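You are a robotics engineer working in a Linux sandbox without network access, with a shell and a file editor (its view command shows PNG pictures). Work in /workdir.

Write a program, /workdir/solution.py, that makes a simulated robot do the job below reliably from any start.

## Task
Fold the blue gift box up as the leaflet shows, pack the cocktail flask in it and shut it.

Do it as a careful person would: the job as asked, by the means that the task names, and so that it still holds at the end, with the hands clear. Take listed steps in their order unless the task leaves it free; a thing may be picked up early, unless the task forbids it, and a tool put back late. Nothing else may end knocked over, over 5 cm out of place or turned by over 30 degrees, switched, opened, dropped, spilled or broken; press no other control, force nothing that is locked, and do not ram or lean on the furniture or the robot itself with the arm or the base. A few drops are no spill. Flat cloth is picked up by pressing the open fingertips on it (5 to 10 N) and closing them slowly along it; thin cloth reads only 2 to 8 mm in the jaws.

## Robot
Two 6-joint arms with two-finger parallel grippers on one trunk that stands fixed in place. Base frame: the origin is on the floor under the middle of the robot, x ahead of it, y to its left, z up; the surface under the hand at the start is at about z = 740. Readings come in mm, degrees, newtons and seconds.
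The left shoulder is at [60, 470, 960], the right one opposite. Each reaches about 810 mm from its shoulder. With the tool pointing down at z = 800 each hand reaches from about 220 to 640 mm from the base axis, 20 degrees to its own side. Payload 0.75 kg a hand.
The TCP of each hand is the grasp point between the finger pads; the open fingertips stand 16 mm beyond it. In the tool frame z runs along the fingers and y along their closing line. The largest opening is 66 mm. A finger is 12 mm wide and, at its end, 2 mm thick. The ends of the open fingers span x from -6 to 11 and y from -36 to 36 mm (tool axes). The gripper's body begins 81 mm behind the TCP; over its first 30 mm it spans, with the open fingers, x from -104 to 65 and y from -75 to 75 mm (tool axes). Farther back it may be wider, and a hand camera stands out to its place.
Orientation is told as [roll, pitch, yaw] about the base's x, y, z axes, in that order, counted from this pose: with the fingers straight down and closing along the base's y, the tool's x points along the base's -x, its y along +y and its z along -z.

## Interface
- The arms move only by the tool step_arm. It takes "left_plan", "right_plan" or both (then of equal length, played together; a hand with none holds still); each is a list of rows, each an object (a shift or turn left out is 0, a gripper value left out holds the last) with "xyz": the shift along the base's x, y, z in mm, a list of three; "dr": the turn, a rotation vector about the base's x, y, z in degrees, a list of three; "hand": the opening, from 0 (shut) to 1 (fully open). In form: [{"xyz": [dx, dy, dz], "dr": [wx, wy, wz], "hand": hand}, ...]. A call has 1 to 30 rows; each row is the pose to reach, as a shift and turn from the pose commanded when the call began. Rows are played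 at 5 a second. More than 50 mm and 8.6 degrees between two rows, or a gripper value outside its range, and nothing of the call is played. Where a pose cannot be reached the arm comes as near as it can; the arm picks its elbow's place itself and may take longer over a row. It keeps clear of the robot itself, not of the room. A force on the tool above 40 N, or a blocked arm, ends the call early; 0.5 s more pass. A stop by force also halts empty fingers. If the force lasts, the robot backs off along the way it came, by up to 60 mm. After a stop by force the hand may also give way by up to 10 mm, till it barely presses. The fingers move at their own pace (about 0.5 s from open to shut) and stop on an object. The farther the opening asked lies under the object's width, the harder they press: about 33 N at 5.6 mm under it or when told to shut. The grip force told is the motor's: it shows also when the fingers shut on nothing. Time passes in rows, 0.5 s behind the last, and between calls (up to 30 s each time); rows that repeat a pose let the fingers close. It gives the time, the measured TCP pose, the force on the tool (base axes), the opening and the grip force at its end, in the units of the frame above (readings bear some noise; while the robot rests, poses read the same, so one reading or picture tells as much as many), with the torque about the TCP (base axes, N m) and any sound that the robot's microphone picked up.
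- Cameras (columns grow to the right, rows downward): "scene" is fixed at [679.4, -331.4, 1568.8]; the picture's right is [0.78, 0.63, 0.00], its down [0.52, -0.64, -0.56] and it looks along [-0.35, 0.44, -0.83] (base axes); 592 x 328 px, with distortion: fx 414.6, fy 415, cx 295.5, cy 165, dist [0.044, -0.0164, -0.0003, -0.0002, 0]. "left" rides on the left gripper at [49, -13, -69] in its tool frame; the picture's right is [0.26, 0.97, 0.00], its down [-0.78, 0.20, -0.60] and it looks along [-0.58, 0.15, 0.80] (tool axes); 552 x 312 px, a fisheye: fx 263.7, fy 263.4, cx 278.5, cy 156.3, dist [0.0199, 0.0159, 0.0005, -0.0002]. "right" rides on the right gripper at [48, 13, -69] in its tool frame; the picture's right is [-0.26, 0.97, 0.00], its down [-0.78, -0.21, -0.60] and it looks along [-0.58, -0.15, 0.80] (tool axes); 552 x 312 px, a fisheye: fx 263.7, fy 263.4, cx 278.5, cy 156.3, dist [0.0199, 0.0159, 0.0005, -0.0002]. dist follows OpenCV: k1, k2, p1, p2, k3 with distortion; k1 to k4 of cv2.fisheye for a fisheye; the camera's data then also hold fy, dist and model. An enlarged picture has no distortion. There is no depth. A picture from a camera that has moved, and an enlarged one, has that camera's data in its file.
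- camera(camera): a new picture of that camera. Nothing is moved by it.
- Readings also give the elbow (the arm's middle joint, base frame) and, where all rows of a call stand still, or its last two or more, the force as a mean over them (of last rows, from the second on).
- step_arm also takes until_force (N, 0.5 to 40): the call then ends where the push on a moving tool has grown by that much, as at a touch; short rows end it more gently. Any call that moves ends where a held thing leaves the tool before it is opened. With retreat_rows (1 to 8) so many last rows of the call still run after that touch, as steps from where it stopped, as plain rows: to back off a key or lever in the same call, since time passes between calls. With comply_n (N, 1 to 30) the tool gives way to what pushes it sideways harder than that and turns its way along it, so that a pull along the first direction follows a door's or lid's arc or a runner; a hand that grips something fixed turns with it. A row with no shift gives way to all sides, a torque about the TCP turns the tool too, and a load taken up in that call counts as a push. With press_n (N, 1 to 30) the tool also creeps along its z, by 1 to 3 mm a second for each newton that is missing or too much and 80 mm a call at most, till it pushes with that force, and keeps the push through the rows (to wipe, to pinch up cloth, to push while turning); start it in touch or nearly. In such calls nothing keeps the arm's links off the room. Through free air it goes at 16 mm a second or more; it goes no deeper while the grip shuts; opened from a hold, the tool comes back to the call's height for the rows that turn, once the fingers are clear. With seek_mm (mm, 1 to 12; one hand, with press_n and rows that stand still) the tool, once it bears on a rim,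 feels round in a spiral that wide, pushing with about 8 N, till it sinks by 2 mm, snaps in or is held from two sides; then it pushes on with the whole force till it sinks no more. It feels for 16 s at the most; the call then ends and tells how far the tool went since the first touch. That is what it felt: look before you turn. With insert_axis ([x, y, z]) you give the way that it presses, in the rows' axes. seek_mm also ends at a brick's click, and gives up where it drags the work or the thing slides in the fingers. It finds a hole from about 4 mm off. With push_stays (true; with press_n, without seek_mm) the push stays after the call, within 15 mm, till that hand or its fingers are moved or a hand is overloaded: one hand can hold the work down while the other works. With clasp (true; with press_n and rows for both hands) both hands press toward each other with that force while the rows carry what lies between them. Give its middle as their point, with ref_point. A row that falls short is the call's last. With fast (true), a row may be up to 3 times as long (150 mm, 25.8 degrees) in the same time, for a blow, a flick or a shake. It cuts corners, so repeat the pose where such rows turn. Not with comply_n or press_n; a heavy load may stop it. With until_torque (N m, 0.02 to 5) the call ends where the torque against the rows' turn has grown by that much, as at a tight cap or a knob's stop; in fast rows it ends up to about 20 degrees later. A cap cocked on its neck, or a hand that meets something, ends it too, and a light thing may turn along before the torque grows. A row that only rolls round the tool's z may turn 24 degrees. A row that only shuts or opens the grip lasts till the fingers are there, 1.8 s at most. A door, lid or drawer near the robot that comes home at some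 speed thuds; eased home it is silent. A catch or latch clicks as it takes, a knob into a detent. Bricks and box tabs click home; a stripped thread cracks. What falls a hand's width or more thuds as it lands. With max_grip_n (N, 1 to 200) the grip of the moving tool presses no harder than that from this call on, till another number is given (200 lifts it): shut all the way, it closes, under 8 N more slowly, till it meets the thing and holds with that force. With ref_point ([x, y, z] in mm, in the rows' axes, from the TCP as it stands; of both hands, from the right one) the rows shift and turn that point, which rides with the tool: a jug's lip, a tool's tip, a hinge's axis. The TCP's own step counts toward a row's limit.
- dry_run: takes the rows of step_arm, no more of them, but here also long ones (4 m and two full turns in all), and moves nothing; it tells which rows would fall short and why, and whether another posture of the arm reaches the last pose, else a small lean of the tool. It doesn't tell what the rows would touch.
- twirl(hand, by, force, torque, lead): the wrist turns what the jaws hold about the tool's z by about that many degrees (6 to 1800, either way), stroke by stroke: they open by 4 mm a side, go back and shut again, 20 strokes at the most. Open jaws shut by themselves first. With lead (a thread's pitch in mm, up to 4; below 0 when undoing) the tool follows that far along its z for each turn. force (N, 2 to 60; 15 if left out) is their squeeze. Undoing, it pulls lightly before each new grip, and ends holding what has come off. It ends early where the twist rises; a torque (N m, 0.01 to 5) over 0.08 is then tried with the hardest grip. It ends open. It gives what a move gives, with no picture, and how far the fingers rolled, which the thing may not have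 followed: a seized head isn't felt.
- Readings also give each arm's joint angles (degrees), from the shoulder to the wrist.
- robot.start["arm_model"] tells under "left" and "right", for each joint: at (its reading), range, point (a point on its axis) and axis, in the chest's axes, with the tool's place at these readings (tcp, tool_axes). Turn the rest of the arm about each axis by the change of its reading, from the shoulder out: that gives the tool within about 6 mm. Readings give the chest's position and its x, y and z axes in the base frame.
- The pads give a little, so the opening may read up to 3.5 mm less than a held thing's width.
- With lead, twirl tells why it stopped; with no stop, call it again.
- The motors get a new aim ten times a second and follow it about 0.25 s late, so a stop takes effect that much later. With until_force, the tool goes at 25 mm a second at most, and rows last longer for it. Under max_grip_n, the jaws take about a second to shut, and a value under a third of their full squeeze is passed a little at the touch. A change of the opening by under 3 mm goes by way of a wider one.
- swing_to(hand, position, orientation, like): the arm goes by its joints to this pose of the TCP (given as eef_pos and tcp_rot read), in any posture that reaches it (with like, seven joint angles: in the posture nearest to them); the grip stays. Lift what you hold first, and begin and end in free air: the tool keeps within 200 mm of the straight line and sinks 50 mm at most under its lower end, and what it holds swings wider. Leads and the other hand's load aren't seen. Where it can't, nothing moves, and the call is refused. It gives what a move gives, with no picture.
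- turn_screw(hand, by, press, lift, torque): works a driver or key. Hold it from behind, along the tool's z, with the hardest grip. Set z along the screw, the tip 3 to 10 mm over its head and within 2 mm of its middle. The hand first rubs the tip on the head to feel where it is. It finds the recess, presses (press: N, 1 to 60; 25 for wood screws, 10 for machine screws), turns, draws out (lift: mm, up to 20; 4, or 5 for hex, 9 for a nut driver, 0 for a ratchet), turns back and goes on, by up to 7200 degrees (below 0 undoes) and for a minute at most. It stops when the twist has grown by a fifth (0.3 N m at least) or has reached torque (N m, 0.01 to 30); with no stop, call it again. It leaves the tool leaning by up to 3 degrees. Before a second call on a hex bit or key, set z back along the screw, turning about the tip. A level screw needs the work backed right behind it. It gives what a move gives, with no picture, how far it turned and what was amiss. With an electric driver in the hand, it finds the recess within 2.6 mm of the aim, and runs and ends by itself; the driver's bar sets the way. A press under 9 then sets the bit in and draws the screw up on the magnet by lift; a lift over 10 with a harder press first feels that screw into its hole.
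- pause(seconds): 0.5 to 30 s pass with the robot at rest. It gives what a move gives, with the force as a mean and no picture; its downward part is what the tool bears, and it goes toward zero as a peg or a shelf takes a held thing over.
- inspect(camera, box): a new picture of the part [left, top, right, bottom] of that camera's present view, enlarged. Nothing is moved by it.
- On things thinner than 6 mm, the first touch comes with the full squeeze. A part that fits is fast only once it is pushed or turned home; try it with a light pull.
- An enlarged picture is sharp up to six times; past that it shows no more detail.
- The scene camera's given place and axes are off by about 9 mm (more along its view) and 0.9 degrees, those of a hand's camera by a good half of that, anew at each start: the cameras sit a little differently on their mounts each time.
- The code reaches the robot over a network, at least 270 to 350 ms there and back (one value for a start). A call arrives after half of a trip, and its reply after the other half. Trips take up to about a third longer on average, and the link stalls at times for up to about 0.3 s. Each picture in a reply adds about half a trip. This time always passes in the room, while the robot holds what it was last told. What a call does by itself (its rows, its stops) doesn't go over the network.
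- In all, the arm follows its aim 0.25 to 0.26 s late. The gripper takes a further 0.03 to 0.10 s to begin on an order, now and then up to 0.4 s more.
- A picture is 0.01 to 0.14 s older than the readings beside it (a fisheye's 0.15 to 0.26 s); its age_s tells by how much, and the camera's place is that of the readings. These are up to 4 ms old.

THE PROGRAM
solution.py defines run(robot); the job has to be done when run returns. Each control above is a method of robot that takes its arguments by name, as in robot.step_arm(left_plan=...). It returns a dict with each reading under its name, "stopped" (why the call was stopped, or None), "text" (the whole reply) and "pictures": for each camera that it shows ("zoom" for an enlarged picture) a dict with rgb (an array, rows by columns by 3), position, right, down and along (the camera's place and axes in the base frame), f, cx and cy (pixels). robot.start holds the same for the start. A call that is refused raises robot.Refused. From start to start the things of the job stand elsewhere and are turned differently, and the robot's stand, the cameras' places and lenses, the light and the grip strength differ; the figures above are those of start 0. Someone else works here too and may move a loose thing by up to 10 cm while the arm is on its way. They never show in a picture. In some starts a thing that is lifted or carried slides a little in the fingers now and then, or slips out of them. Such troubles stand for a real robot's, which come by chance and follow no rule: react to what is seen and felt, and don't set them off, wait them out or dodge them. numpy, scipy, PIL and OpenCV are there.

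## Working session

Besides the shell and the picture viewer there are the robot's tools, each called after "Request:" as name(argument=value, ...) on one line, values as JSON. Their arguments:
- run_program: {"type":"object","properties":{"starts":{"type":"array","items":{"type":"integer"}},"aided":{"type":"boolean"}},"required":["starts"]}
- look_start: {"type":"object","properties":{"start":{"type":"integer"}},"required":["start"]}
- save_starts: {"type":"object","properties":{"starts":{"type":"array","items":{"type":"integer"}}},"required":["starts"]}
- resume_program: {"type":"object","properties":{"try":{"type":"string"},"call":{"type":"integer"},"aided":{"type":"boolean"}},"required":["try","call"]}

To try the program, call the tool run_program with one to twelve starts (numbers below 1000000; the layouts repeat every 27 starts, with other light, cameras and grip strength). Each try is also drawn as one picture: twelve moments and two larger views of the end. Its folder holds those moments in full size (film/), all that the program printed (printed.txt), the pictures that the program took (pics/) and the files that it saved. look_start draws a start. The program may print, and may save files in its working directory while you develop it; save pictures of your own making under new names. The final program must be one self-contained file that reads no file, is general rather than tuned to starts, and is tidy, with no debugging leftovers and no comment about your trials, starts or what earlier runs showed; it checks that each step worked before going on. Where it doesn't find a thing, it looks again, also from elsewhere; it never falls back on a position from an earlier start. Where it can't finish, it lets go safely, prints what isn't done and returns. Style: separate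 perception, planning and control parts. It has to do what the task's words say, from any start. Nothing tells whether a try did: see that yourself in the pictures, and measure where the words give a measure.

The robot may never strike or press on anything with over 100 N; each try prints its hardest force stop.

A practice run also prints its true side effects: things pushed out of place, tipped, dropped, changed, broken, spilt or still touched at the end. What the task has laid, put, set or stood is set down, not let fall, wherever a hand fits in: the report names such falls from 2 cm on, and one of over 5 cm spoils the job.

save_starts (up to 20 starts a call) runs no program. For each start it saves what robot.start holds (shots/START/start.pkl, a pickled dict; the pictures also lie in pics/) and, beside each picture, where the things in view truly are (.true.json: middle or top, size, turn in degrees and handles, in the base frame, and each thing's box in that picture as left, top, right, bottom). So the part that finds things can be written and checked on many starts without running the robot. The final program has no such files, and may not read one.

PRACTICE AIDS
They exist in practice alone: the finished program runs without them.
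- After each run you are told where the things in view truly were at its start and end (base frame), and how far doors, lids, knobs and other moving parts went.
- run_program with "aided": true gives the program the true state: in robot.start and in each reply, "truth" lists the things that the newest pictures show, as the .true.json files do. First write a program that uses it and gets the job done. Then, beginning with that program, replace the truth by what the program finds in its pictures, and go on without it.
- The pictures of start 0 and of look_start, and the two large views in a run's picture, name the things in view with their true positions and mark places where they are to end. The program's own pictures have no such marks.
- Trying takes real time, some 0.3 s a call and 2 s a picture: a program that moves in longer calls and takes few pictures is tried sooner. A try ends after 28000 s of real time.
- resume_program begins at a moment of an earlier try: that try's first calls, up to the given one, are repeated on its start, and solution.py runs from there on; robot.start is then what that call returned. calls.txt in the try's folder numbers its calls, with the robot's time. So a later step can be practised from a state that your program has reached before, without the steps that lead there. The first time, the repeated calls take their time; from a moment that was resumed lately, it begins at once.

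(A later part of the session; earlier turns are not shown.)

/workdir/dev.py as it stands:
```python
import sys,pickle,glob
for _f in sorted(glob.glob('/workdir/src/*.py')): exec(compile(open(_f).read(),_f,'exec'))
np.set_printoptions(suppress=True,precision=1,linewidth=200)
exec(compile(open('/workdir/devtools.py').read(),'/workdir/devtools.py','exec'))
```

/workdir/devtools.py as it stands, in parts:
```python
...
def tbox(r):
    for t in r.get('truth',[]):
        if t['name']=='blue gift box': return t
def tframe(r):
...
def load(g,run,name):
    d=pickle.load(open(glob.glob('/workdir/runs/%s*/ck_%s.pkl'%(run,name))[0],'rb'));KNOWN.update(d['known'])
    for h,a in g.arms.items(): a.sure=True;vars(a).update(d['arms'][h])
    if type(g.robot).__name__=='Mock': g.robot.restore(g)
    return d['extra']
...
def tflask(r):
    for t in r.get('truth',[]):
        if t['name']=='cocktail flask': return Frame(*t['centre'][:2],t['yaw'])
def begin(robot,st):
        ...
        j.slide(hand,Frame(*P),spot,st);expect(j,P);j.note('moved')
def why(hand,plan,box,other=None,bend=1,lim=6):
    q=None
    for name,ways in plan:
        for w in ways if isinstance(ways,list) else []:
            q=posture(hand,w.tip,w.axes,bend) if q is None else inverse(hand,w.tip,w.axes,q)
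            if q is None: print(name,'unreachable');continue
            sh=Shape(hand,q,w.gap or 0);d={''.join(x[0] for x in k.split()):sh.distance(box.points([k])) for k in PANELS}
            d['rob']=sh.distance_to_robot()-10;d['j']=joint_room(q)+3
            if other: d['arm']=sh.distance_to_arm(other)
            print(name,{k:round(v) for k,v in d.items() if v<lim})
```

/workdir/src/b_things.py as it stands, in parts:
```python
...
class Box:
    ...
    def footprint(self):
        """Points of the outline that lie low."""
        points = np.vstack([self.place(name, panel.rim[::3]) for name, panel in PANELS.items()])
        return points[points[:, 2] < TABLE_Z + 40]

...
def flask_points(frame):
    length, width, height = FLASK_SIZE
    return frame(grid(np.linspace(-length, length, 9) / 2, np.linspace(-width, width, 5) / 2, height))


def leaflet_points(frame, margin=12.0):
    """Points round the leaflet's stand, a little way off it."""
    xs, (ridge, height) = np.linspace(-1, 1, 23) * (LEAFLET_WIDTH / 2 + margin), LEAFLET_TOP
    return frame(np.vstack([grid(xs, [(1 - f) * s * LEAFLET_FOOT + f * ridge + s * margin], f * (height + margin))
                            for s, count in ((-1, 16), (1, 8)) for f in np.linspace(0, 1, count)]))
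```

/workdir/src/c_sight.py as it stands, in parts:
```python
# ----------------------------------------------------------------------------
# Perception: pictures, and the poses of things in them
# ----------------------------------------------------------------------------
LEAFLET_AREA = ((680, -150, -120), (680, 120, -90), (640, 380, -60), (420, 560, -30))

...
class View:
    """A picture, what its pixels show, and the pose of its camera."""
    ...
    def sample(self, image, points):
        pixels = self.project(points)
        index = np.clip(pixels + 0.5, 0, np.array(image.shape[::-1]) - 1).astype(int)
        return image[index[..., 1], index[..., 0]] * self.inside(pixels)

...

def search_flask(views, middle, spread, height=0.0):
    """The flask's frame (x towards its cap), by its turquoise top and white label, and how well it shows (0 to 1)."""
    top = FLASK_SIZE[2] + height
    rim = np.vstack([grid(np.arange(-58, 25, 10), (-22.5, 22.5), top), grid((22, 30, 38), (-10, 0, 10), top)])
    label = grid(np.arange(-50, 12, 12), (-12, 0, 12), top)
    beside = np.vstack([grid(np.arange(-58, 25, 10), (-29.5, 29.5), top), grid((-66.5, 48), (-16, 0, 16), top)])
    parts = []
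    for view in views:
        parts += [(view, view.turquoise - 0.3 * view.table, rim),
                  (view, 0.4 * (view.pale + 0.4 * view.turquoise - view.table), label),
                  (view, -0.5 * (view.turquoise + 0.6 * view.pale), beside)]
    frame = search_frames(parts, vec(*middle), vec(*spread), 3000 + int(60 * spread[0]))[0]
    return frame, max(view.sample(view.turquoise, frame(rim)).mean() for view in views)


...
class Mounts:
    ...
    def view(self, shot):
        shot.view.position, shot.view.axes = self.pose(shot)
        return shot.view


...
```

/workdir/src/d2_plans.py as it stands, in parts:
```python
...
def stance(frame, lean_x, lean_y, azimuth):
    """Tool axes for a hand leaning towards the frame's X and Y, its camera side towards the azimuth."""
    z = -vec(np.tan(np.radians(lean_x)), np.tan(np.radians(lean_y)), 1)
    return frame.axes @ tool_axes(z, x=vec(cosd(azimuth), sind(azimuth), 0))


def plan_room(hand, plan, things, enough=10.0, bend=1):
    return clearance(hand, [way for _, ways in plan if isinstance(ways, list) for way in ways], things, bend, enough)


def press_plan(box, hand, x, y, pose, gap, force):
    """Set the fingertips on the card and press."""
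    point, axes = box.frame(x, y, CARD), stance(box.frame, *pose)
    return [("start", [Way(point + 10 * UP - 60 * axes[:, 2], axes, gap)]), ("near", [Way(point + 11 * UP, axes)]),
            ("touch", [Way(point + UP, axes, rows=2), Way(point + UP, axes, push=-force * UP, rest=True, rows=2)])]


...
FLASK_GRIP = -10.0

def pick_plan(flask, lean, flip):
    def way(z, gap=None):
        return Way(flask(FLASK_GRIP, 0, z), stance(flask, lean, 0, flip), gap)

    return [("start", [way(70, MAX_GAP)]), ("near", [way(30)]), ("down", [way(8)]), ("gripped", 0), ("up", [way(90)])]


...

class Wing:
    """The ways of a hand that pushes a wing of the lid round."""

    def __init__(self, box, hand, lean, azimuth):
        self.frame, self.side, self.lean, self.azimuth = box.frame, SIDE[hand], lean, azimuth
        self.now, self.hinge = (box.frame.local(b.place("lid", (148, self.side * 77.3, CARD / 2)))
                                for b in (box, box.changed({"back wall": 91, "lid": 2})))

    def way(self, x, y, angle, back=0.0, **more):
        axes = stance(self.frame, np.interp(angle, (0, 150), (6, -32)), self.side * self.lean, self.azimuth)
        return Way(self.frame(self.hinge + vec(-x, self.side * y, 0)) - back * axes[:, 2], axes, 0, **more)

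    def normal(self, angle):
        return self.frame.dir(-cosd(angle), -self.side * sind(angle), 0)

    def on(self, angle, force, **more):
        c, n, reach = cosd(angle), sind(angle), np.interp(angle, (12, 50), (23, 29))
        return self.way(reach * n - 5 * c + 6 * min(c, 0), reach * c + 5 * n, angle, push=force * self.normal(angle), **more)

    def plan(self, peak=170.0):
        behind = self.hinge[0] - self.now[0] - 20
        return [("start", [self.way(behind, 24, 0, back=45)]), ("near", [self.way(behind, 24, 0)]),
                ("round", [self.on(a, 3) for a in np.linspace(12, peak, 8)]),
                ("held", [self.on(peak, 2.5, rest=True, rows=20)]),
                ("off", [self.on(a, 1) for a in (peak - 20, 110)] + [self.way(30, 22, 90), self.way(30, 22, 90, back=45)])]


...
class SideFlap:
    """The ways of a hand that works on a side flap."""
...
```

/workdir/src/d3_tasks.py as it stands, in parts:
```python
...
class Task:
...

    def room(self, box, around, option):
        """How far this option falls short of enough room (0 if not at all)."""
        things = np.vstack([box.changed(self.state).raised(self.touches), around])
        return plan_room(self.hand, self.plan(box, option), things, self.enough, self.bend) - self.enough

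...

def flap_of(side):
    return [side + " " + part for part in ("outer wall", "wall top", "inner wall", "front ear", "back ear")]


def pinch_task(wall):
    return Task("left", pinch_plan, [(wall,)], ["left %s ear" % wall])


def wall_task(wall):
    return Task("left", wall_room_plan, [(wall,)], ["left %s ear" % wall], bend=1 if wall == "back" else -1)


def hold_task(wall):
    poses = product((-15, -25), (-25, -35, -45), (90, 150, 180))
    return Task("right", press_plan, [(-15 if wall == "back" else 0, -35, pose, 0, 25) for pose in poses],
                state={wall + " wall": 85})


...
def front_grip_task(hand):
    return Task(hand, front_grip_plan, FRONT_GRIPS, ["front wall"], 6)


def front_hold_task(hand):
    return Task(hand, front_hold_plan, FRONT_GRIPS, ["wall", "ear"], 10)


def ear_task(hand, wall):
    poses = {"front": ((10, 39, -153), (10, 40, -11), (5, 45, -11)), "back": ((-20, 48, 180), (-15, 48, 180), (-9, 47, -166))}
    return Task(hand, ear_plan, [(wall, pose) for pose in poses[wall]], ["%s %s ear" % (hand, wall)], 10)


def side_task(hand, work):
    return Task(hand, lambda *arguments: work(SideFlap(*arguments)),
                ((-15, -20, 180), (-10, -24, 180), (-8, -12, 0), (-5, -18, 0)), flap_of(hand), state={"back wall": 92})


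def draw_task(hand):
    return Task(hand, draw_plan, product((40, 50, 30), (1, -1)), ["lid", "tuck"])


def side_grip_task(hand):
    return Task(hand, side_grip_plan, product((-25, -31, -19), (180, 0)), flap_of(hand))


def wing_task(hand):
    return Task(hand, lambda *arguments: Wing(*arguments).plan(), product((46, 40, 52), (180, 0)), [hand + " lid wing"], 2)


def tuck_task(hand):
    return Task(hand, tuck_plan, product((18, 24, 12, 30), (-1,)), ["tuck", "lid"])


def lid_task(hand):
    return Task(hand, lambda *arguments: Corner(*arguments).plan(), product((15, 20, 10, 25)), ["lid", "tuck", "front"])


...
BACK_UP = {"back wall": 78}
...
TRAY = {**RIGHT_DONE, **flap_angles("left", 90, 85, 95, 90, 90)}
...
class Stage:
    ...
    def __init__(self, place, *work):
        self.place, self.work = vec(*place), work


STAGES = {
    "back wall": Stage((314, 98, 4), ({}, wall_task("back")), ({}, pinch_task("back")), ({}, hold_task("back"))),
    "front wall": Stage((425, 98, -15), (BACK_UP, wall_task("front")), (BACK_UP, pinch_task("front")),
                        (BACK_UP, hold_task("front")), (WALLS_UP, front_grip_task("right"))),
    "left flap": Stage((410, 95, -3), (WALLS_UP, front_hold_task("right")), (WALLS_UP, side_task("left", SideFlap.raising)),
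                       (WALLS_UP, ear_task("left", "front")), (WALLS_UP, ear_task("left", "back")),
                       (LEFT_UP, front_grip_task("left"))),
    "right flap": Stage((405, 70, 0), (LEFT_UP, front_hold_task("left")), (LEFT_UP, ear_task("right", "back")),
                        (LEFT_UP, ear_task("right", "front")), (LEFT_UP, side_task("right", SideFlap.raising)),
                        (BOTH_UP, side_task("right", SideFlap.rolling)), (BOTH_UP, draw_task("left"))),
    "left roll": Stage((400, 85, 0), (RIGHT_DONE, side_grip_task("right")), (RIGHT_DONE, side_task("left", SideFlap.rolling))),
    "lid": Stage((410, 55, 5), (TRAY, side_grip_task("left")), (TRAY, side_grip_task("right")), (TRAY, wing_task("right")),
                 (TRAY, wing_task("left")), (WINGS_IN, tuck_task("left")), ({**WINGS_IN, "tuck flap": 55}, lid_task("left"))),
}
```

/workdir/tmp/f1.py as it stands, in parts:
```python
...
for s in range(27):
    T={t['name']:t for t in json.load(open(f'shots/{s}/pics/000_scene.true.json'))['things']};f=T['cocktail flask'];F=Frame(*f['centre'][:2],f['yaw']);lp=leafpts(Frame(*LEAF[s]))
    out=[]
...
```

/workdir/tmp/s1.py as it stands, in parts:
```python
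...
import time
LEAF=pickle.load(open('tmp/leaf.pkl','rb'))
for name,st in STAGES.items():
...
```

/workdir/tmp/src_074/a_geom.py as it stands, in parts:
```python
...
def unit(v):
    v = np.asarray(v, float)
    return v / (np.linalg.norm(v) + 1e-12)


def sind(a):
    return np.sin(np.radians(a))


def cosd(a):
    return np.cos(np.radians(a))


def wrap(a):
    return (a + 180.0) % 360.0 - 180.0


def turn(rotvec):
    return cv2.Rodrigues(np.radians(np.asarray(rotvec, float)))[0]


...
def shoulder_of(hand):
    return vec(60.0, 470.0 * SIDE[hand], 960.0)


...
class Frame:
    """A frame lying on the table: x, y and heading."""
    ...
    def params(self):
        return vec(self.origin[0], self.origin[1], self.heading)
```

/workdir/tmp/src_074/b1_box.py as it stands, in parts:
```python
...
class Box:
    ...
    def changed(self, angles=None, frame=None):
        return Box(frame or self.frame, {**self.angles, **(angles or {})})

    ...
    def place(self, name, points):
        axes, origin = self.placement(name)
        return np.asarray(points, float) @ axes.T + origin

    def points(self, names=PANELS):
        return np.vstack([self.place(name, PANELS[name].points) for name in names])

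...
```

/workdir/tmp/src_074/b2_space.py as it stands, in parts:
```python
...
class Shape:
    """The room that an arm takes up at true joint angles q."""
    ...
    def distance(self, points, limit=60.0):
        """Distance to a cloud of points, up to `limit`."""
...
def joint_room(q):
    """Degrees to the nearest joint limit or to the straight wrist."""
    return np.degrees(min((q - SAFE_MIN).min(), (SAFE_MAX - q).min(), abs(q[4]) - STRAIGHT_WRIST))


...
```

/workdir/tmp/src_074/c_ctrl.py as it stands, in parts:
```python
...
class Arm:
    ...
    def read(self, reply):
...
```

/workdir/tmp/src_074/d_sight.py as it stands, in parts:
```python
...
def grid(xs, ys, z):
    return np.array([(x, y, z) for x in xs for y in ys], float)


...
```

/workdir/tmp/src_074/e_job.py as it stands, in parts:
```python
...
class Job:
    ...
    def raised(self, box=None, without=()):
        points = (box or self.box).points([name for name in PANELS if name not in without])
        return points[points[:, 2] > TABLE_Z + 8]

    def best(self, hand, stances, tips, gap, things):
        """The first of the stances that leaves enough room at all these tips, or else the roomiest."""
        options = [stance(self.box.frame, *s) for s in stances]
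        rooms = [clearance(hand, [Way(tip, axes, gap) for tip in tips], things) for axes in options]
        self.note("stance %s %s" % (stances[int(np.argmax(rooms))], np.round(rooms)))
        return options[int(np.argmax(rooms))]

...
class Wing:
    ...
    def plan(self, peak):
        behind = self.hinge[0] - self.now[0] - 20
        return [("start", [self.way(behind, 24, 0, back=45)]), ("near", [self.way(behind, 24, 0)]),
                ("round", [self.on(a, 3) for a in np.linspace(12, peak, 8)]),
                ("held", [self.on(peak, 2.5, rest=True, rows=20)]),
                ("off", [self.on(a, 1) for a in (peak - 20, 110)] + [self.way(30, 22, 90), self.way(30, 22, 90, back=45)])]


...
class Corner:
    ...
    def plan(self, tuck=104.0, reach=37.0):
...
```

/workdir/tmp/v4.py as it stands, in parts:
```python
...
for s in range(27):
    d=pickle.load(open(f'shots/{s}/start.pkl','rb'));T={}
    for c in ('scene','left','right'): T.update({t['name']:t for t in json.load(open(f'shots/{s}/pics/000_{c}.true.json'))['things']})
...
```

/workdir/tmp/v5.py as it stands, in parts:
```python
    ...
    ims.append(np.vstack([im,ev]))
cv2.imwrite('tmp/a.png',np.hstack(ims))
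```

```bash
cd /workdir && python3 - <<'E'
s=open('devtools.py').read()
s=s.replace("d['j']=joint_room(q)+3","d['j']=joint_room(q)+3;d['tab']=sh.points[(sh.points-sh.tip)@sh.axes[:,2]<-30][:,2].min()-743")
s=s.replace("def why(hand,plan,box,other=None,bend=1,lim=6):\n    q=None","def why(hand,plan,box,other=None,bend=1,lim=6,skip=()):\n    q=None;gap=0")
s=s.replace("sh=Shape(hand,q,w.gap or 0);d={''.join(x[0] for x in k.split()):sh.distance(box.points([k])) for k in PANELS}","gap=gap if w.gap is None else w.gap;sh=Shape(hand,q,gap);d={''.join(x[0] for x in k.split()):sh.distance((lambda p:p[p[:,2]>748])(box.points([k]))) for k in PANELS if not any(u in k for u in skip)}")
s=s.replace("            print(name,{k:round(v) for k,v in d.items() if v<lim})","            if min(d.values())<lim: print('  ',name,{k:round(v) for k,v in d.items() if v<lim},np.degrees(q).round() if d['j']<lim else '')")
open('devtools.py','w').write(s)
E
cat > tmp/s2.py <<'E'
exec(open('dev.py').read())
for name,st in STAGES.items():
    F=Frame(*st.place)
    for i,(a,k) in enumerate(st.work):
        b=Box(F,a);o,r=k.best(b,np.zeros((0,3)))
        if r<0: print(name,i,o,r);why(k.hand,k.plan(b,o),b.changed(k.state),bend=k.bend,lim=k.enough,skip=k.touches)
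E
python3 tmp/s2.py
```

```text
back wall 0 ('back',) -3.085251058434892
   in {'tab': 5} 
back wall 1 ('back',) -0.9752156729897479
   tilt {'tab': 7} 
back wall 2 (-15, -35, (-15, -45, 150), 0, 25) -2.7204623186928956
   start {'j': 7} [ 59.  32. 110. 114.  16. -28.]
   near {'j': 5} [ 61.  43.  99. 115.  14. -28.]
   touch {'j': 6} [ 61.  44.  98. 118.  15. -32.]
   touch {'j': 6} [ 61.  44.  98. 118.  15. -32.]
front wall 0 ('front',) -11.027169766158949
   start {'rob': -3} 
   in {'tab': 5} 
front wall 1 ('front',) -0.38350151318184533
   near {'j': 8} [-37.  29. 107.  -4.  43. 161.]
   near {'j': 8} [-37.  31. 107.  -4.  41. 161.]
front wall 2 (0, -35, (-15, -35, 90), 0, 25) -2.110279939580723
   start {'j': 6} [ 57.  39.  87.  -6.  16. 163.]
   near {'j': 7} [ 57.  51.  75.  -6.  17. 162.]
   touch {'j': 6} [ 57.  52.  75.  -6.  16. 163.]
   touch {'j': 6} [ 57.  52.  75.  -6.  16. 163.]
right flap 0 (34, -90) -3.3457019818172116
   held {'j': 7} [ -44.   27.  123. -102.   16.  -32.]
right flap 4 (-10, -24, 180) -9.25448335485379
   up again {'j': 6} [ 44.  31. 110.  76.  15. -23.]
   up again {'j': 6} [ 45.  31. 107.  67.  15. -12.]
   up again {'j': 6} [ 47.  32. 104.  58.  15.  -2.]
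   up again {'j': 6} [ 48.  33. 101.  53.  15.   4.]
   up again {'j': 6} [49. 35. 99. 50. 15.  9.]
   down {'tf': -1} 
   down {'tf': -1} 
   low {'fw': 7, 'tf': 0} 
left roll 1 (-10, -24, 180) -9.254483354882566
   bend {'j': 3} [-38.  21. 122. -49.  12.   5.]
   bend {'j': 6} [-44.  22. 119.   8.  15. -54.]
   down {'tf': -1} 
   down {'fw': 6, 'tf': -1} 
   low {'fw': -1, 'tf': 0} 
lid 4 (24, -1) -4.688628207581942
   folded {'fw': 4, 'lfe': 6, 'low': 4, 'lwt': 3, 'liw': 3} 
   folded {'fw': 4, 'lfe': 6, 'low': 4, 'lwt': 3, 'liw': 3} 
```

```bash
cd /workdir && python3 - <<'E'
p='src/d3_tasks.py';s=open(p).read()
a=s.index('    def room(self');b=s.index('def flap_of')
s=s[:a]+'''    def room(self, box, around, option, spare=0.0):
        """How much more than enough room this option leaves, up to `spare`."""
        things = np.vstack([box.changed(self.state).raised(self.touches), around])
        return plan_room(self.hand, self.plan(box, option), things, self.enough + spare, self.bend) - self.enough

    def best(self, box, around, spare=0.0):
        return first_best(self.options, lambda option: self.room(box, around, option, spare), spare)


def first_best(options, room, wanted=0.0):
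    """The first option that has the wanted room, or else the roomiest; and its room."""
    best = None, -np.inf
    for option in options:
        best = max(best, (option, room(option)), key=lambda pair: pair[1])
        if best[1] >= wanted - 1e-6:
            break
    return best


'''+s[b:]
s=s.replace('''[(wall,)], ["left %s ear" % wall])''','''[(wall,)], ["left %s ear" % wall], 4)''')
s=s.replace('''["left %s ear" % wall], bend=1''','''["left %s ear" % wall], 3, bend=1''')
s=s.replace('''for pose in poses],
                state''','''for pose in poses],
                enough=4, state''')
s=s.replace('["front wall"], 6)','["front wall"], 4)').replace('["wall", "ear"], 10)','["wall", "ear"], 6)').replace('(hand, wall)], 10)','(hand, wall)], 6)')
s=s.replace('flap_of(hand), state={"back wall": 92})','flap_of(hand),\n                -2 if work is SideFlap.rolling else 5, state={"back wall": 92})')
s=s.replace('["lid", "tuck"])','["lid", "tuck"], 5)').replace('(180, 0)), flap_of(hand))','(180, 0)), flap_of(hand), 5)').replace('" lid wing"], 2)','" lid wing"], 1)').replace('["tuck", "lid"])','["tuck", "lid"], 2)').replace('"tuck", "front"])','"tuck", "front"], 6)')
s=s.replace('''        self.place, self.work = vec(*place), work

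''','''        self.place, self.work = vec(*place), work

    def room(self, frame, world, floor=NO_ROOM):
        """The least room to spare with the box in this frame; the search ends once it is below `floor`."""
        room = world.room_for(Box(frame, self.work[0][0]))
        for angles, task in self.work:
            if room < floor:
                break
            room = min(room, task.best(Box(frame, angles), world.points)[1])
        return room

    def find_place(self, world, leeway=()):
        """The nearest place that leaves enough room, also when it is missed by each of `leeway`; or the roomiest."""
        shifts = np.array(list(product(np.arange(-90, 91, 10), np.arange(-105, 106, 15), np.arange(-30, 31, 5))))
        best, most = self.place, NO_ROOM
        for shift in shifts[np.argsort(np.linalg.norm(shifts * (1, 1, 3), axis=1))][:1500]:
            room = 0.0
            for miss in [(0, 0, 0), *leeway]:
                room = min(room, self.room(Frame(*(self.place + shift + miss)), world, most + 1))
                if room < most + 1:
                    break
            else:
                best, most = self.place + shift, room
            if most > -1:
                break
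        return Frame(*best)

''')
s=s.rstrip()+'''


class World:
    """The table's outline, the leaflet, and the flask while it lies on the table."""

    def __init__(self, outline, leaflet, flask=None):
        self.outline, self.leaflet, self.flask = outline, leaflet, flask
        self.fixed = leaflet_points(leaflet)
        self.points = self.fixed if flask is None else np.vstack([self.fixed, flask_points(flask)])

    def with_flask(self, flask):
        return World(self.outline, self.leaflet, flask)

    def support(self, points):
        """How far the points are inside the table's edge."""
        return min(cv2.pointPolygonTest(self.outline, (float(x), float(y)), True) for x, y, _ in points)

    def room_for(self, box):
        near = self.points[self.points[:, 2] < TABLE_Z + 60]
        gap = cdist(box.footprint()[:, :2], near[:, :2]).min()
        return min(self.support(box.place("base", PANELS["base"].ring)) - 12, gap - 12, 0.0)


def slide_path(box, target, world):
    """Frames from the box's place to the target that keep it on the table and off the other things."""
    start, end = box.frame.params(), target.params()
    end[2] = start[2] + wrap(end[2] - start[2])
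    count = int(max(abs(end[2] - start[2]) / 6, np.linalg.norm((end - start)[:2]) / 20)) + 2
    least = min(world.room_for(box), world.room_for(box.changed(frame=target))) - 1

    def path(bow):
        return [Frame(*(start + f * (end - start) + sind(180 * f) ** 0.5 * vec(*bow, 0))) for f in np.linspace(0, 0.99999, count + 2 * any(bow))]

    bows = [(0, 0)] + [(r * cosd(a), r * sind(a)) for r in (20, 40, 60, 90) for a in range(0, 360, 45)]
    return path(first_best(bows, lambda bow: min(world.room_for(box.changed(frame=f)) for f in path(bow)) - least)[0])


def slide_move(box, path, world):
    """The hand, and the option of press_plan, that take the box farthest along the path; and how many frames that is."""
    spots = [(0, 186, MAX_GAP)] + [(77, 80, 42.0)] * int(box.angles["back wall"] < 10)
    best = None, None, 1
    for (x, y, gap), (hand, side), lean, azimuth in product(spots, product(HANDS, (1, -1)), (0, 15, -15, 30, -30), (90, -90)):
        option, count = (x, side * y, (0, lean, azimuth), gap, 10), 0
        for frame in path:
            there = box.changed(frame=frame)
            if (world.support([frame(x + dx, side * y, 0) for dx in (-50, 50)]) < 10 or
                    plan_room(hand, press_plan(there, hand, *option), np.vstack([there.raised(), world.points])) < 8):
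                break
            count += 1
        if count > best[2] * (1.5 if gap < MAX_GAP else 1):
            best = hand, option, count
        if best[2] == len(path):
            break
    return best


def flask_grips(flask, things, hands=HANDS, packing=False):
    """The best (hand, lean, side lean, twist, flip) for taking the flask, and its room to spare."""
    askew = [(0, 0)] if packing else [(0, 0), (8, 0), (-8, 0), (0, 12), (0, -12), *product((8, -8), (12, -12))]
    options = [(hand, lean, side, twist, flip) for (side, twist), lean, hand, flip
               in product(askew, (20, -20, 30, -30, 10, -10, 0, 40, -40), hands, (0, 180))]
    return first_best(options, lambda o: plan_room(o[0], pick_plan(flask, *o[1:]), things) - 7)


def flask_in_the_way(flask, boxes):
    return cdist(flask_points(flask)[:, :2], np.vstack([box.points()[::2] for box in boxes])[:, :2]).min() < 35


def find_parking(hand, grip, near, boxes, tray, world):
    """A place for the flask, out of the way of all these boxes, where the hand can take it again beside the tray."""
    things = np.vstack([world.fixed, tray.raised()])
    spots = grid(np.arange(240, 640, 20), np.arange(-400, 460, 20), 0)[:, :2]
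    taken = np.vstack([box.points()[::2] for box in boxes])[:, :2]
    spots = spots[(cdist(spots, taken).min(1) > 65) & (cdist(spots, world.fixed[:, :2]).min(1) > 90)]
    for x, y in spots[np.argsort(np.linalg.norm(spots - near[:2], axis=1))]:
        away = np.degrees(np.arctan2(*(vec(x, y, 0) - shoulder_of(hand))[1::-1]))
        for heading in (0, 180, 25, 205, -25, 155):
            frame = Frame(x, y, away + heading)
            if (world.support(flask_points(frame)[::4]) > 25 and not flask_in_the_way(frame, boxes)
                    and plan_room(hand, pick_plan(frame, *grip), world.fixed) >= 8
                    and packing_grip(frame, tray, things, [hand])[1] >= 0):
                return frame
    return None


def packing_grip(flask, box, things, hands=HANDS):
    """The best (hand, lean, flip) for taking the flask and laying it in the box, and its room to spare."""
    lid = box.raised(without=["wall", "ear"])

    def room(option):
        hand, lean, flip = option
        pick = plan_room(hand, pick_plan(flask, lean, 0, 0, flip), things)
        if pick < 0:
            return pick - 7
        pack = pack_plan(box, hand, lean, flip)
        return min(pick, plan_room(hand, pack, []), plan_room(hand, pack[:1], lid)) - 7

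    return first_best([(hand, lean, flip) for lean, hand, flip in product((20, -20, 30, -30, 10, -10), hands, (0, 180))], room)


def nudge_move(flask, things):
    """The best (hand, end, lean, flip) for drawing the flask nearer, and its room to spare."""
    options = product(HANDS, (1, -1), (35, 45, 52), (0, 180))
    nearest = sorted(options, key=lambda o: np.linalg.norm((flask(40 * o[1], 0, 0) - shoulder_of(o[0]))[:2]))
    return first_best(nearest, lambda o: plan_room(o[0], nudge_plan(flask, *o), things) - 5)


'''
open(p,'w').write(s)
p='src/d2_plans.py';s=open(p).read()
a=s.index('def pick_plan');b=s.index('class Wing')
s=s[:a]+'''def pick_plan(flask, lean, side, twist, flip):
    """Take the flask across its width."""
    axes = stance(Frame(0, 0, flask.heading + twist), lean, side, flip)
    tip = flask(FLASK_GRIP, 0, 8 + 0.4 * abs(side))

    def way(back, lift, gap=None):
        return Way(tip - back * axes[:, 2] + lift * UP, axes, gap)

    return [("start", [way(35, 40, MAX_GAP)]), ("near", [way(28, 0)]), ("down", [way(0, 0)]), ("gripped", 0), ("up", [way(0, 80)])]


def put_plan(flask, lean, side, twist, flip):
    axes = stance(flask, lean, side, flip)

    def way(lift, **more):
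        return Way(flask(FLASK_GRIP, 0, 8 + 0.4 * abs(side) + lift), axes, **more)

    return [("start", [way(70)]), ("down", [way(12), way(-2, rows=3)]), ("free", MAX_GAP), ("up", [way(70)])]


def nudge_plan(flask, hand, end, lean, flip):
    """Hook the shut fingers behind one end of the flask and draw it towards the shoulder."""
    home = unit((shoulder_of(hand) - flask.origin) * (1, 1, 0))
    far = -np.sign(home @ flask.axes[:, 1])
    axes = stance(Frame(0, 0, np.degrees(np.arctan2(home[1], home[0]))), lean, 0, flip)
    hook = flask(18 if end > 0 else -50, far * FLASK_SIZE[1] / 2, 7)
    pull = unit(home - far * flask.axes[:, 1])

    def way(along, lift):
        return Way(hook + along * pull + lift * UP, axes, 0)

    return [("start", [way(-20, 70)]), ("near", [way(-24, 25)]), ("down", [way(-24, 3)]),
            ("drawn", [way(0, 1), way(20, 0), way(45, 0)]), ("up", [way(35, 10), way(35, 70)])]


def pack_plan(box, hand, lean, flip):
    """Lay the flask in the box, the hand tilted away from the lid."""
    heading = 90 * np.sign(lean) * SIDE[hand]
    level = stance(Frame(0, 0, heading), lean, 0, flip)

    def way(x, z, tilt, **more):
        return Way(box.frame(x, FLASK_GRIP * sind(heading), z), box.frame.axes @ turn((0, -tilt, 0)) @ level, **more)

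    return [("start", [way(-25, 95, 18)]), ("near", [way(-10, 72, 18)]), ("in", [way(-2, 50, 16), way(2, 34, 13)]),
            ("down", [way(4, 17, 10, rows=3)]), ("free", 59),
            ("out", [way(3, 34, 12), way(0, 52, 16), way(-10, 72, 18), way(-35, 110, 18)])]


'''+s[b:]
open(p,'w').write(s)
p='src/c_sight.py';s=open(p).read()
s=s.replace('''def search_flask(views, middle, spread, height=0.0):
    """The flask's frame (x towards its cap), by its turquoise top and white label, and how well it shows (0 to 1)."""
    top = FLASK_SIZE[2] + height
''','''def from_above(views, image, z=0.0):
    """A map of the work area, a cell for each of MAP_CELLS: the most that any view's image shows there."""
    return np.max([view.sample(image(view), MAP_CELLS + (TABLE_Z + z) * UP) for view in views], 0).astype("f4")


def table_outline(views):
    """The convex outline of the table top, as far as the views show it."""
    top = cv2.morphologyEx((from_above(views, lambda v: v.table + v.card) > 0.5).astype("u1"), cv2.MORPH_OPEN, np.ones((9, 9)))
    _, labels, stats, _ = cv2.connectedComponentsWithStats(top)
    return cv2.convexHull(MAP_CELLS[labels == 1 + np.argmax(stats[1:, cv2.CC_STAT_AREA])][:, :2].astype("f4"))


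def search_flask(views, near=None, height=0.0):
    """The flask's frame (x towards its cap), by its turquoise top and white label, and how well it shows (0 to 1)."""
    top = FLASK_SIZE[2] + height
    if near is None:
        turquoise = from_above(views, lambda v: v.turquoise, top)
        spot = cv2.blur(turquoise, (15, 15)) - 2 * cv2.blur(turquoise, (45, 45))
        near = MAP_CELLS[np.unravel_index(spot.argmax(), spot.shape)]
''')
s=s.replace("vec(*middle), vec(*spread), 3000 + int(60 * spread[0]))[0]","vec(near[0], near[1], 0), vec(45, 45, 180), 5000)[0]")
s=s.replace("LEAFLET_AREA = (","MAP_CELLS = np.stack(np.meshgrid(np.arange(120, 800, 5.0), np.arange(-480, 620, 5.0), 0.0), -1)[:, :, 0]\nLEAFLET_AREA = (",1)
open(p,'w').write(s)
E
cat > tmp/s3.py <<'E'
exec(open('dev.py').read())
import time,json
LEAF=pickle.load(open('tmp/leaf.pkl','rb'));ims=[]
LW=[(8,0,0),(-8,0,0),(0,0,3),(0,0,-3)]
for s in range(27):
    d=pickle.load(open(f'shots/{s}/start.pkl','rb'));V=[View(d['pictures'][c]) for c in ('scene','left','right')]
    T={t['name']:t for t in json.load(open(f'shots/{s}/pics/000_scene.true.json'))['things']};f=T['cocktail flask'];F=Frame(*f['centre'][:2],f['yaw']);b=T['blue gift box'];B=Box(Frame(*b['centre'][:2],wrap(b['yaw']+90)))
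    W=World(table_outline(V[:1]),Frame(*LEAF[s]));t=time.time();ff,q=search_flask(V)
    P={n:st.find_place(W,LW if 'wall' in n else ()) for n,st in STAGES.items()}
    print(s,'fl',np.linalg.norm(ff.origin-F.origin).round(),*['%s%s'%((P[n].params()-st.place).astype(int),'' if st.room(P[n],W)>-.01 else '!%d'%st.room(P[n],W)) for n,st in STAGES.items()],'%.0fs'%(time.time()-t),end=' ')
    p1=slide_path(B,P['back wall'],W);B1=Box(P['back wall'],BACK_UP);p2=slide_path(B1,P['front wall'],W)
    m1=slide_move(B,p1,W);m2=slide_move(B1,p2,W)
    print('|',m1[0],m1[1] and m1[1][:3],'%d/%d'%(m1[2],len(p1)),round(min(W.room_for(B.changed(frame=f)) for f in p1)),m2[0],'%d/%d'%(m2[2],len(p2)),end=' ')
    boxes=[B.changed(frame=f) for f in p1]+[B1.changed(frame=f) for f in p2]+[Box(P[n],st.work[0][0]) for n,st in STAGES.items()];tray=Box(P['lid'],TRAY)
    g,r=flask_grips(F,W.fixed);pk=None
    if r<0: print('nudge',nudge_move(F,W.fixed),end=' ')
    else: pk=find_parking(g[0],g[1:],F.origin,boxes,tray,W)
    print('|',g,round(r),flask_in_the_way(F,boxes),pk and pk.params(),'%.0fs'%(time.time()-t),flush=True)
    S=.27;im=np.zeros((243,310,3),'u1');px=lambda P:np.c_[(700-P[:,1])*S,(900-P[:,0])*S].astype(int)
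    cv2.fillPoly(im,[px(W.outline[:,0])],(60,110,150))
    for bb in boxes: 
        for u in px(bb.footprint()): cv2.circle(im,tuple(u),0,(255,120,0))
    for pts,c in ((W.fixed,(255,255,255)),(flask_points(F),(0,0,255)),(flask_points(pk or F),(0,255,0))):
        for u in px(pts): cv2.circle(im,tuple(u),1,c)
    cv2.putText(im,str(s),(5,20),0,.7,(0,255,255),2);ims.append(im)
ims+=[ims[0]*0]*3
cv2.imwrite('tmp/a.png',np.vstack([np.hstack(ims[i:i+6]) for i in range(0,30,6)]))
E
time python3 tmp/s3.py
```

```text
0 fl 30.0 [20  0  0] [ 60 -30   0] [-10   0   0] [0 0 0] [0 0 0] [0 0 0] 8s | left (0, 186, (0, 0, 90)) 4/4 0 left 9/9 | ('right', 20, 0, 0, 0) 2 True None 8s
1 fl 13.0 [  0 -15   0] [ 20 -15   0] [-20 -15   5] [0 0 0] [0 0 0] [0 0 0] 14s | left (0, 186, (0, 0, 90)) 6/6 0 left 8/8 nudge (('right', 1, 35, 0), -104.0) | ('right', 40, 8, 12, 0) -2 True None 14s
2 fl 28.0 [  0 -15   0] [ 20 -15   0] [-10 -15   5] [0 0 0] [0 0 0] [0 0 0] 13s | left (0, -186, (0, 30, 90)) 11/14 0 left 8/8 nudge (('right', -1, 35, 0), np.float64(1.2664550580804086)) | ('right', -30, -8, 12, 0) -2 False None 13s
3 fl 18.0 [  0 -15   0] [ 20 -30   0] [-20 -15   5]!0 [0 0 0] [0 0 0] [0 0 0] 14s | left (77, 80, (0, 0, 90)) 11/11 0 left 8/8 | ('right', -20, 0, 0, 0) 1 False [ 600.  -120.    57.9] 14s
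4 fl 9.0 [-10  75   5]!-5 [20  0  0]!-3 [0 0 0] [ 0  0 -5] [0 0 0] [-10 -15   0] 20s | left (77, 80, (0, 0, 90)) 8/8 -6 right 9/9 | ('right', 20, 0, 0, 0) 3 True None 20s
5 fl 18.0 [0 0 0] [60 15  5] [0 0 0] [0 0 0] [0 0 0] [0 0 0] 7s | left (0, -186, (0, 30, 90)) 25/25 0 left 10/10 | ('right', 20, 0, 0, 180) 3 False [ 340.  -240.    39.4] 8s
6 fl 12.0 [0 0 0] [60 15  5] [0 0 0] [0 0 0] [0 0 0] [0 0 0] 7s | left (77, 80, (0, 0, 90)) 8/8 0 left 10/10 | ('right', -30, 0, 0, 0) 1 True [ 580.  -100.    60.4] 8s
7 fl 25.0 [ 20 -45  10]!-3 [  0 -45  -5] [-20 -30   5] [0 0 0] [0 0 0] [0 0 0] 30s | left (0, -186, (0, 30, 90)) 11/12 -136 None 1/7 | ('right', -20, 0, 0, 0) 3 False [ 580.  -100.    60.4] 31s
8 fl 1.0 [10  0  0] [60 15  5] [0 0 0] [0 0 0] [0 0 0] [0 0 0] 9s | left (0, 186, (0, 0, 90)) 3/3 0 left 10/10 | ('right', -20, 0, 0, 0) 1 True [ 560. -120.   60.] 10s
9 fl 14.0 [0 0 0] [60 15  5] [0 0 0] [0 0 0] [0 0 0] [0 0 0] 10s | left (0, 186, (0, 0, 90)) 2/2 0 left 10/10 | ('right', 20, 0, 0, 0) 3 True None 11s
10 fl 17.0 [0 0 0] [ 60 -30   0] [-10   0   0]!0 [0 0 0] [0 0 0] [0 0 0] 18s | left (0, -186, (0, 15, 90)) 10/10 0 left 10/10 | ('left', 20, 0, 0, 0) 2 True None 18s
11 fl 4.0 [  0 -30   0] [  0 -45  -5] [-20 -30   5]!0 [0 0 0] [0 0 0] [0 0 0] 20s | left (77, 80, (0, 0, 90)) 8/8 -25 left 7/7 | ('left', 40, 0, 0, 0) 3 True None 21s
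12 fl 9.0 [0 0 5] [ 20 -15   0] [-20 -15   5] [0 0 0] [0 0 0] [0 0 0] 20s | left (0, 186, (0, -30, 90)) 5/5 0 left 8/8 | ('right', -20, 8, -12, 0) 1 True [ 560.  -100.    36.5] 20s
13 fl 21.0 [-20 -30   5] [  0 -45  -5]!0 [-30 -15   5] [0 0 0] [0 0 0] [0 0 0] 33s | left (0, -186, (0, 30, 90)) 11/13 0 None 1/8 nudge (('left', -1, 35, 0), np.float64(-1.873983611490511)) | ('left', -40, 8, -12, 180) -3 True None 33s
14 fl 23.0 [ 60 -15  20]!-23 [ 20 -30   0] [-10 -30   5] [0 0 0] [  0 -15   0]!0 [0 0 0] 24s | left (77, 80, (0, 0, 90)) 9/9 -24 right 8/8 | ('right', 20, 0, 0, 0) 3 True [ 580.  -160.   210.8] 25s
15 fl 11.0 [20  0  0] [60 15  5] [0 0 0] [0 0 0] [0 0 0] [0 0 0] 11s | left (0, 186, (0, 0, 90)) 3/3 0 left 9/9 | ('right', 20, 0, 0, 0) 3 True [ 540.  -140.   214.5] 11s
16 fl 4.0 [10  0  0] [60 15  5] [0 0 0] [0 0 0] [0 0 0] [0 0 0] 11s | left (0, 186, (0, 0, 90)) 4/4 0 left 10/10 | ('right', -20, 0, 0, 0) 3 True [ 540.  -140.    59.5] 11s
17 fl 17.0 [10  0  5] [ 60 -30   0] [  0 -15   0] [0 0 0] [0 0 0] [0 0 0] 11s | left (0, 186, (0, 0, 90)) 5/5 -7 left 10/10 | ('right', -40, -8, 0, 0) 1 False [ 620.  -100.    58.5] 11s
18 fl 25.0 [0 0 0] [60 15  5] [0 0 0] [0 0 0] [0 0 0] [0 0 0] 7s | left (0, -186, (0, 15, 90)) 4/4 -28 left 10/10 | ('right', 20, 0, 0, 0) 3 True [ 520. -160.  214.] 7s
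19 fl 5.0 [ 30 -30  15]!-6 [  0 -45  -5] [-20 -15   5]!0 [0 0 0] [0 0 0] [0 0 0] 22s | left (0, -186, (0, 15, 90)) 9/12 -40 left 8/8 | ('right', 30, 0, 0, 0) 3 True [560. -80. 243.] 23s
20 fl 8.0 [0 0 0] [ 20 -30   0] [-20 -30   5] [0 0 0] [0 0 0] [0 0 0] 25s | left (77, 80, (0, 0, 90)) 4/4 0 left 8/8 | ('left', 30, 0, 0, 0) 3 True None 26s
21 fl 14.0 [0 0 0]!-303 [0 0 0]!-206 [0 0 0]!-222 [0 0 0]!-210 [0 0 0]!-224 [0 0 0]!-200 5s | None None 1/4 -304 None 1/7 | ('right', -20, 0, 0, 0) 3 True [ 540.  -100.    62.6] 5s
22 fl 22.0 [0 0 0] [60 15  5] [0 0 0] [0 0 0] [0 0 0] [0 0 0] 8s | left (0, 186, (0, 0, 90)) 5/5 0 left 10/10 | ('right', 20, 0, 0, 0) 3 True [ 420.  -200.   191.9] 8s
23 fl 22.0 [0 0 0] [60 15  5] [0 0 0] [0 0 0] [0 0 0] [0 0 0] 8s | left (77, 80, (0, 0, 90)) 13/13 0 left 10/10 | ('right', 20, 0, 0, 0) 3 True [ 380.  -200.   195.2] 9s
24 fl 8.0 [10  0  0] [ 60 -30   0] [0 0 0] [0 0 0] [0 0 0] [0 0 0] 8s | left (77, 80, (0, 0, 90)) 6/6 0 left 10/10 | ('left', -30, 0, 0, 0) 1 True [340. 400. 166.] 9s
25 fl 22.0 [10  0  0] [ 20 -30   0] [-10 -30   5] [0 0 0] [0 0 0] [0 0 0] 18s | left (77, 80, (0, 0, 90)) 11/11 0 left 8/8 nudge (('left', 1, 35, 0), -104.0) | ('left', 20, 0, 0, 0) -106 True None 18s
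26 fl 4.0 [10  0  0] [60 15  5] [0 0 0] [0 0 0] [0 0 0] [0 0 0] 8s | left (0, -186, (0, 30, 90)) 4/4 0 right 10/10 | ('right', -20, 0, 0, 0) 3 True [ 500.  -180.     8.4] 8s
real	6m41.176s
user	6m37.303s
sys	0m1.828s
```

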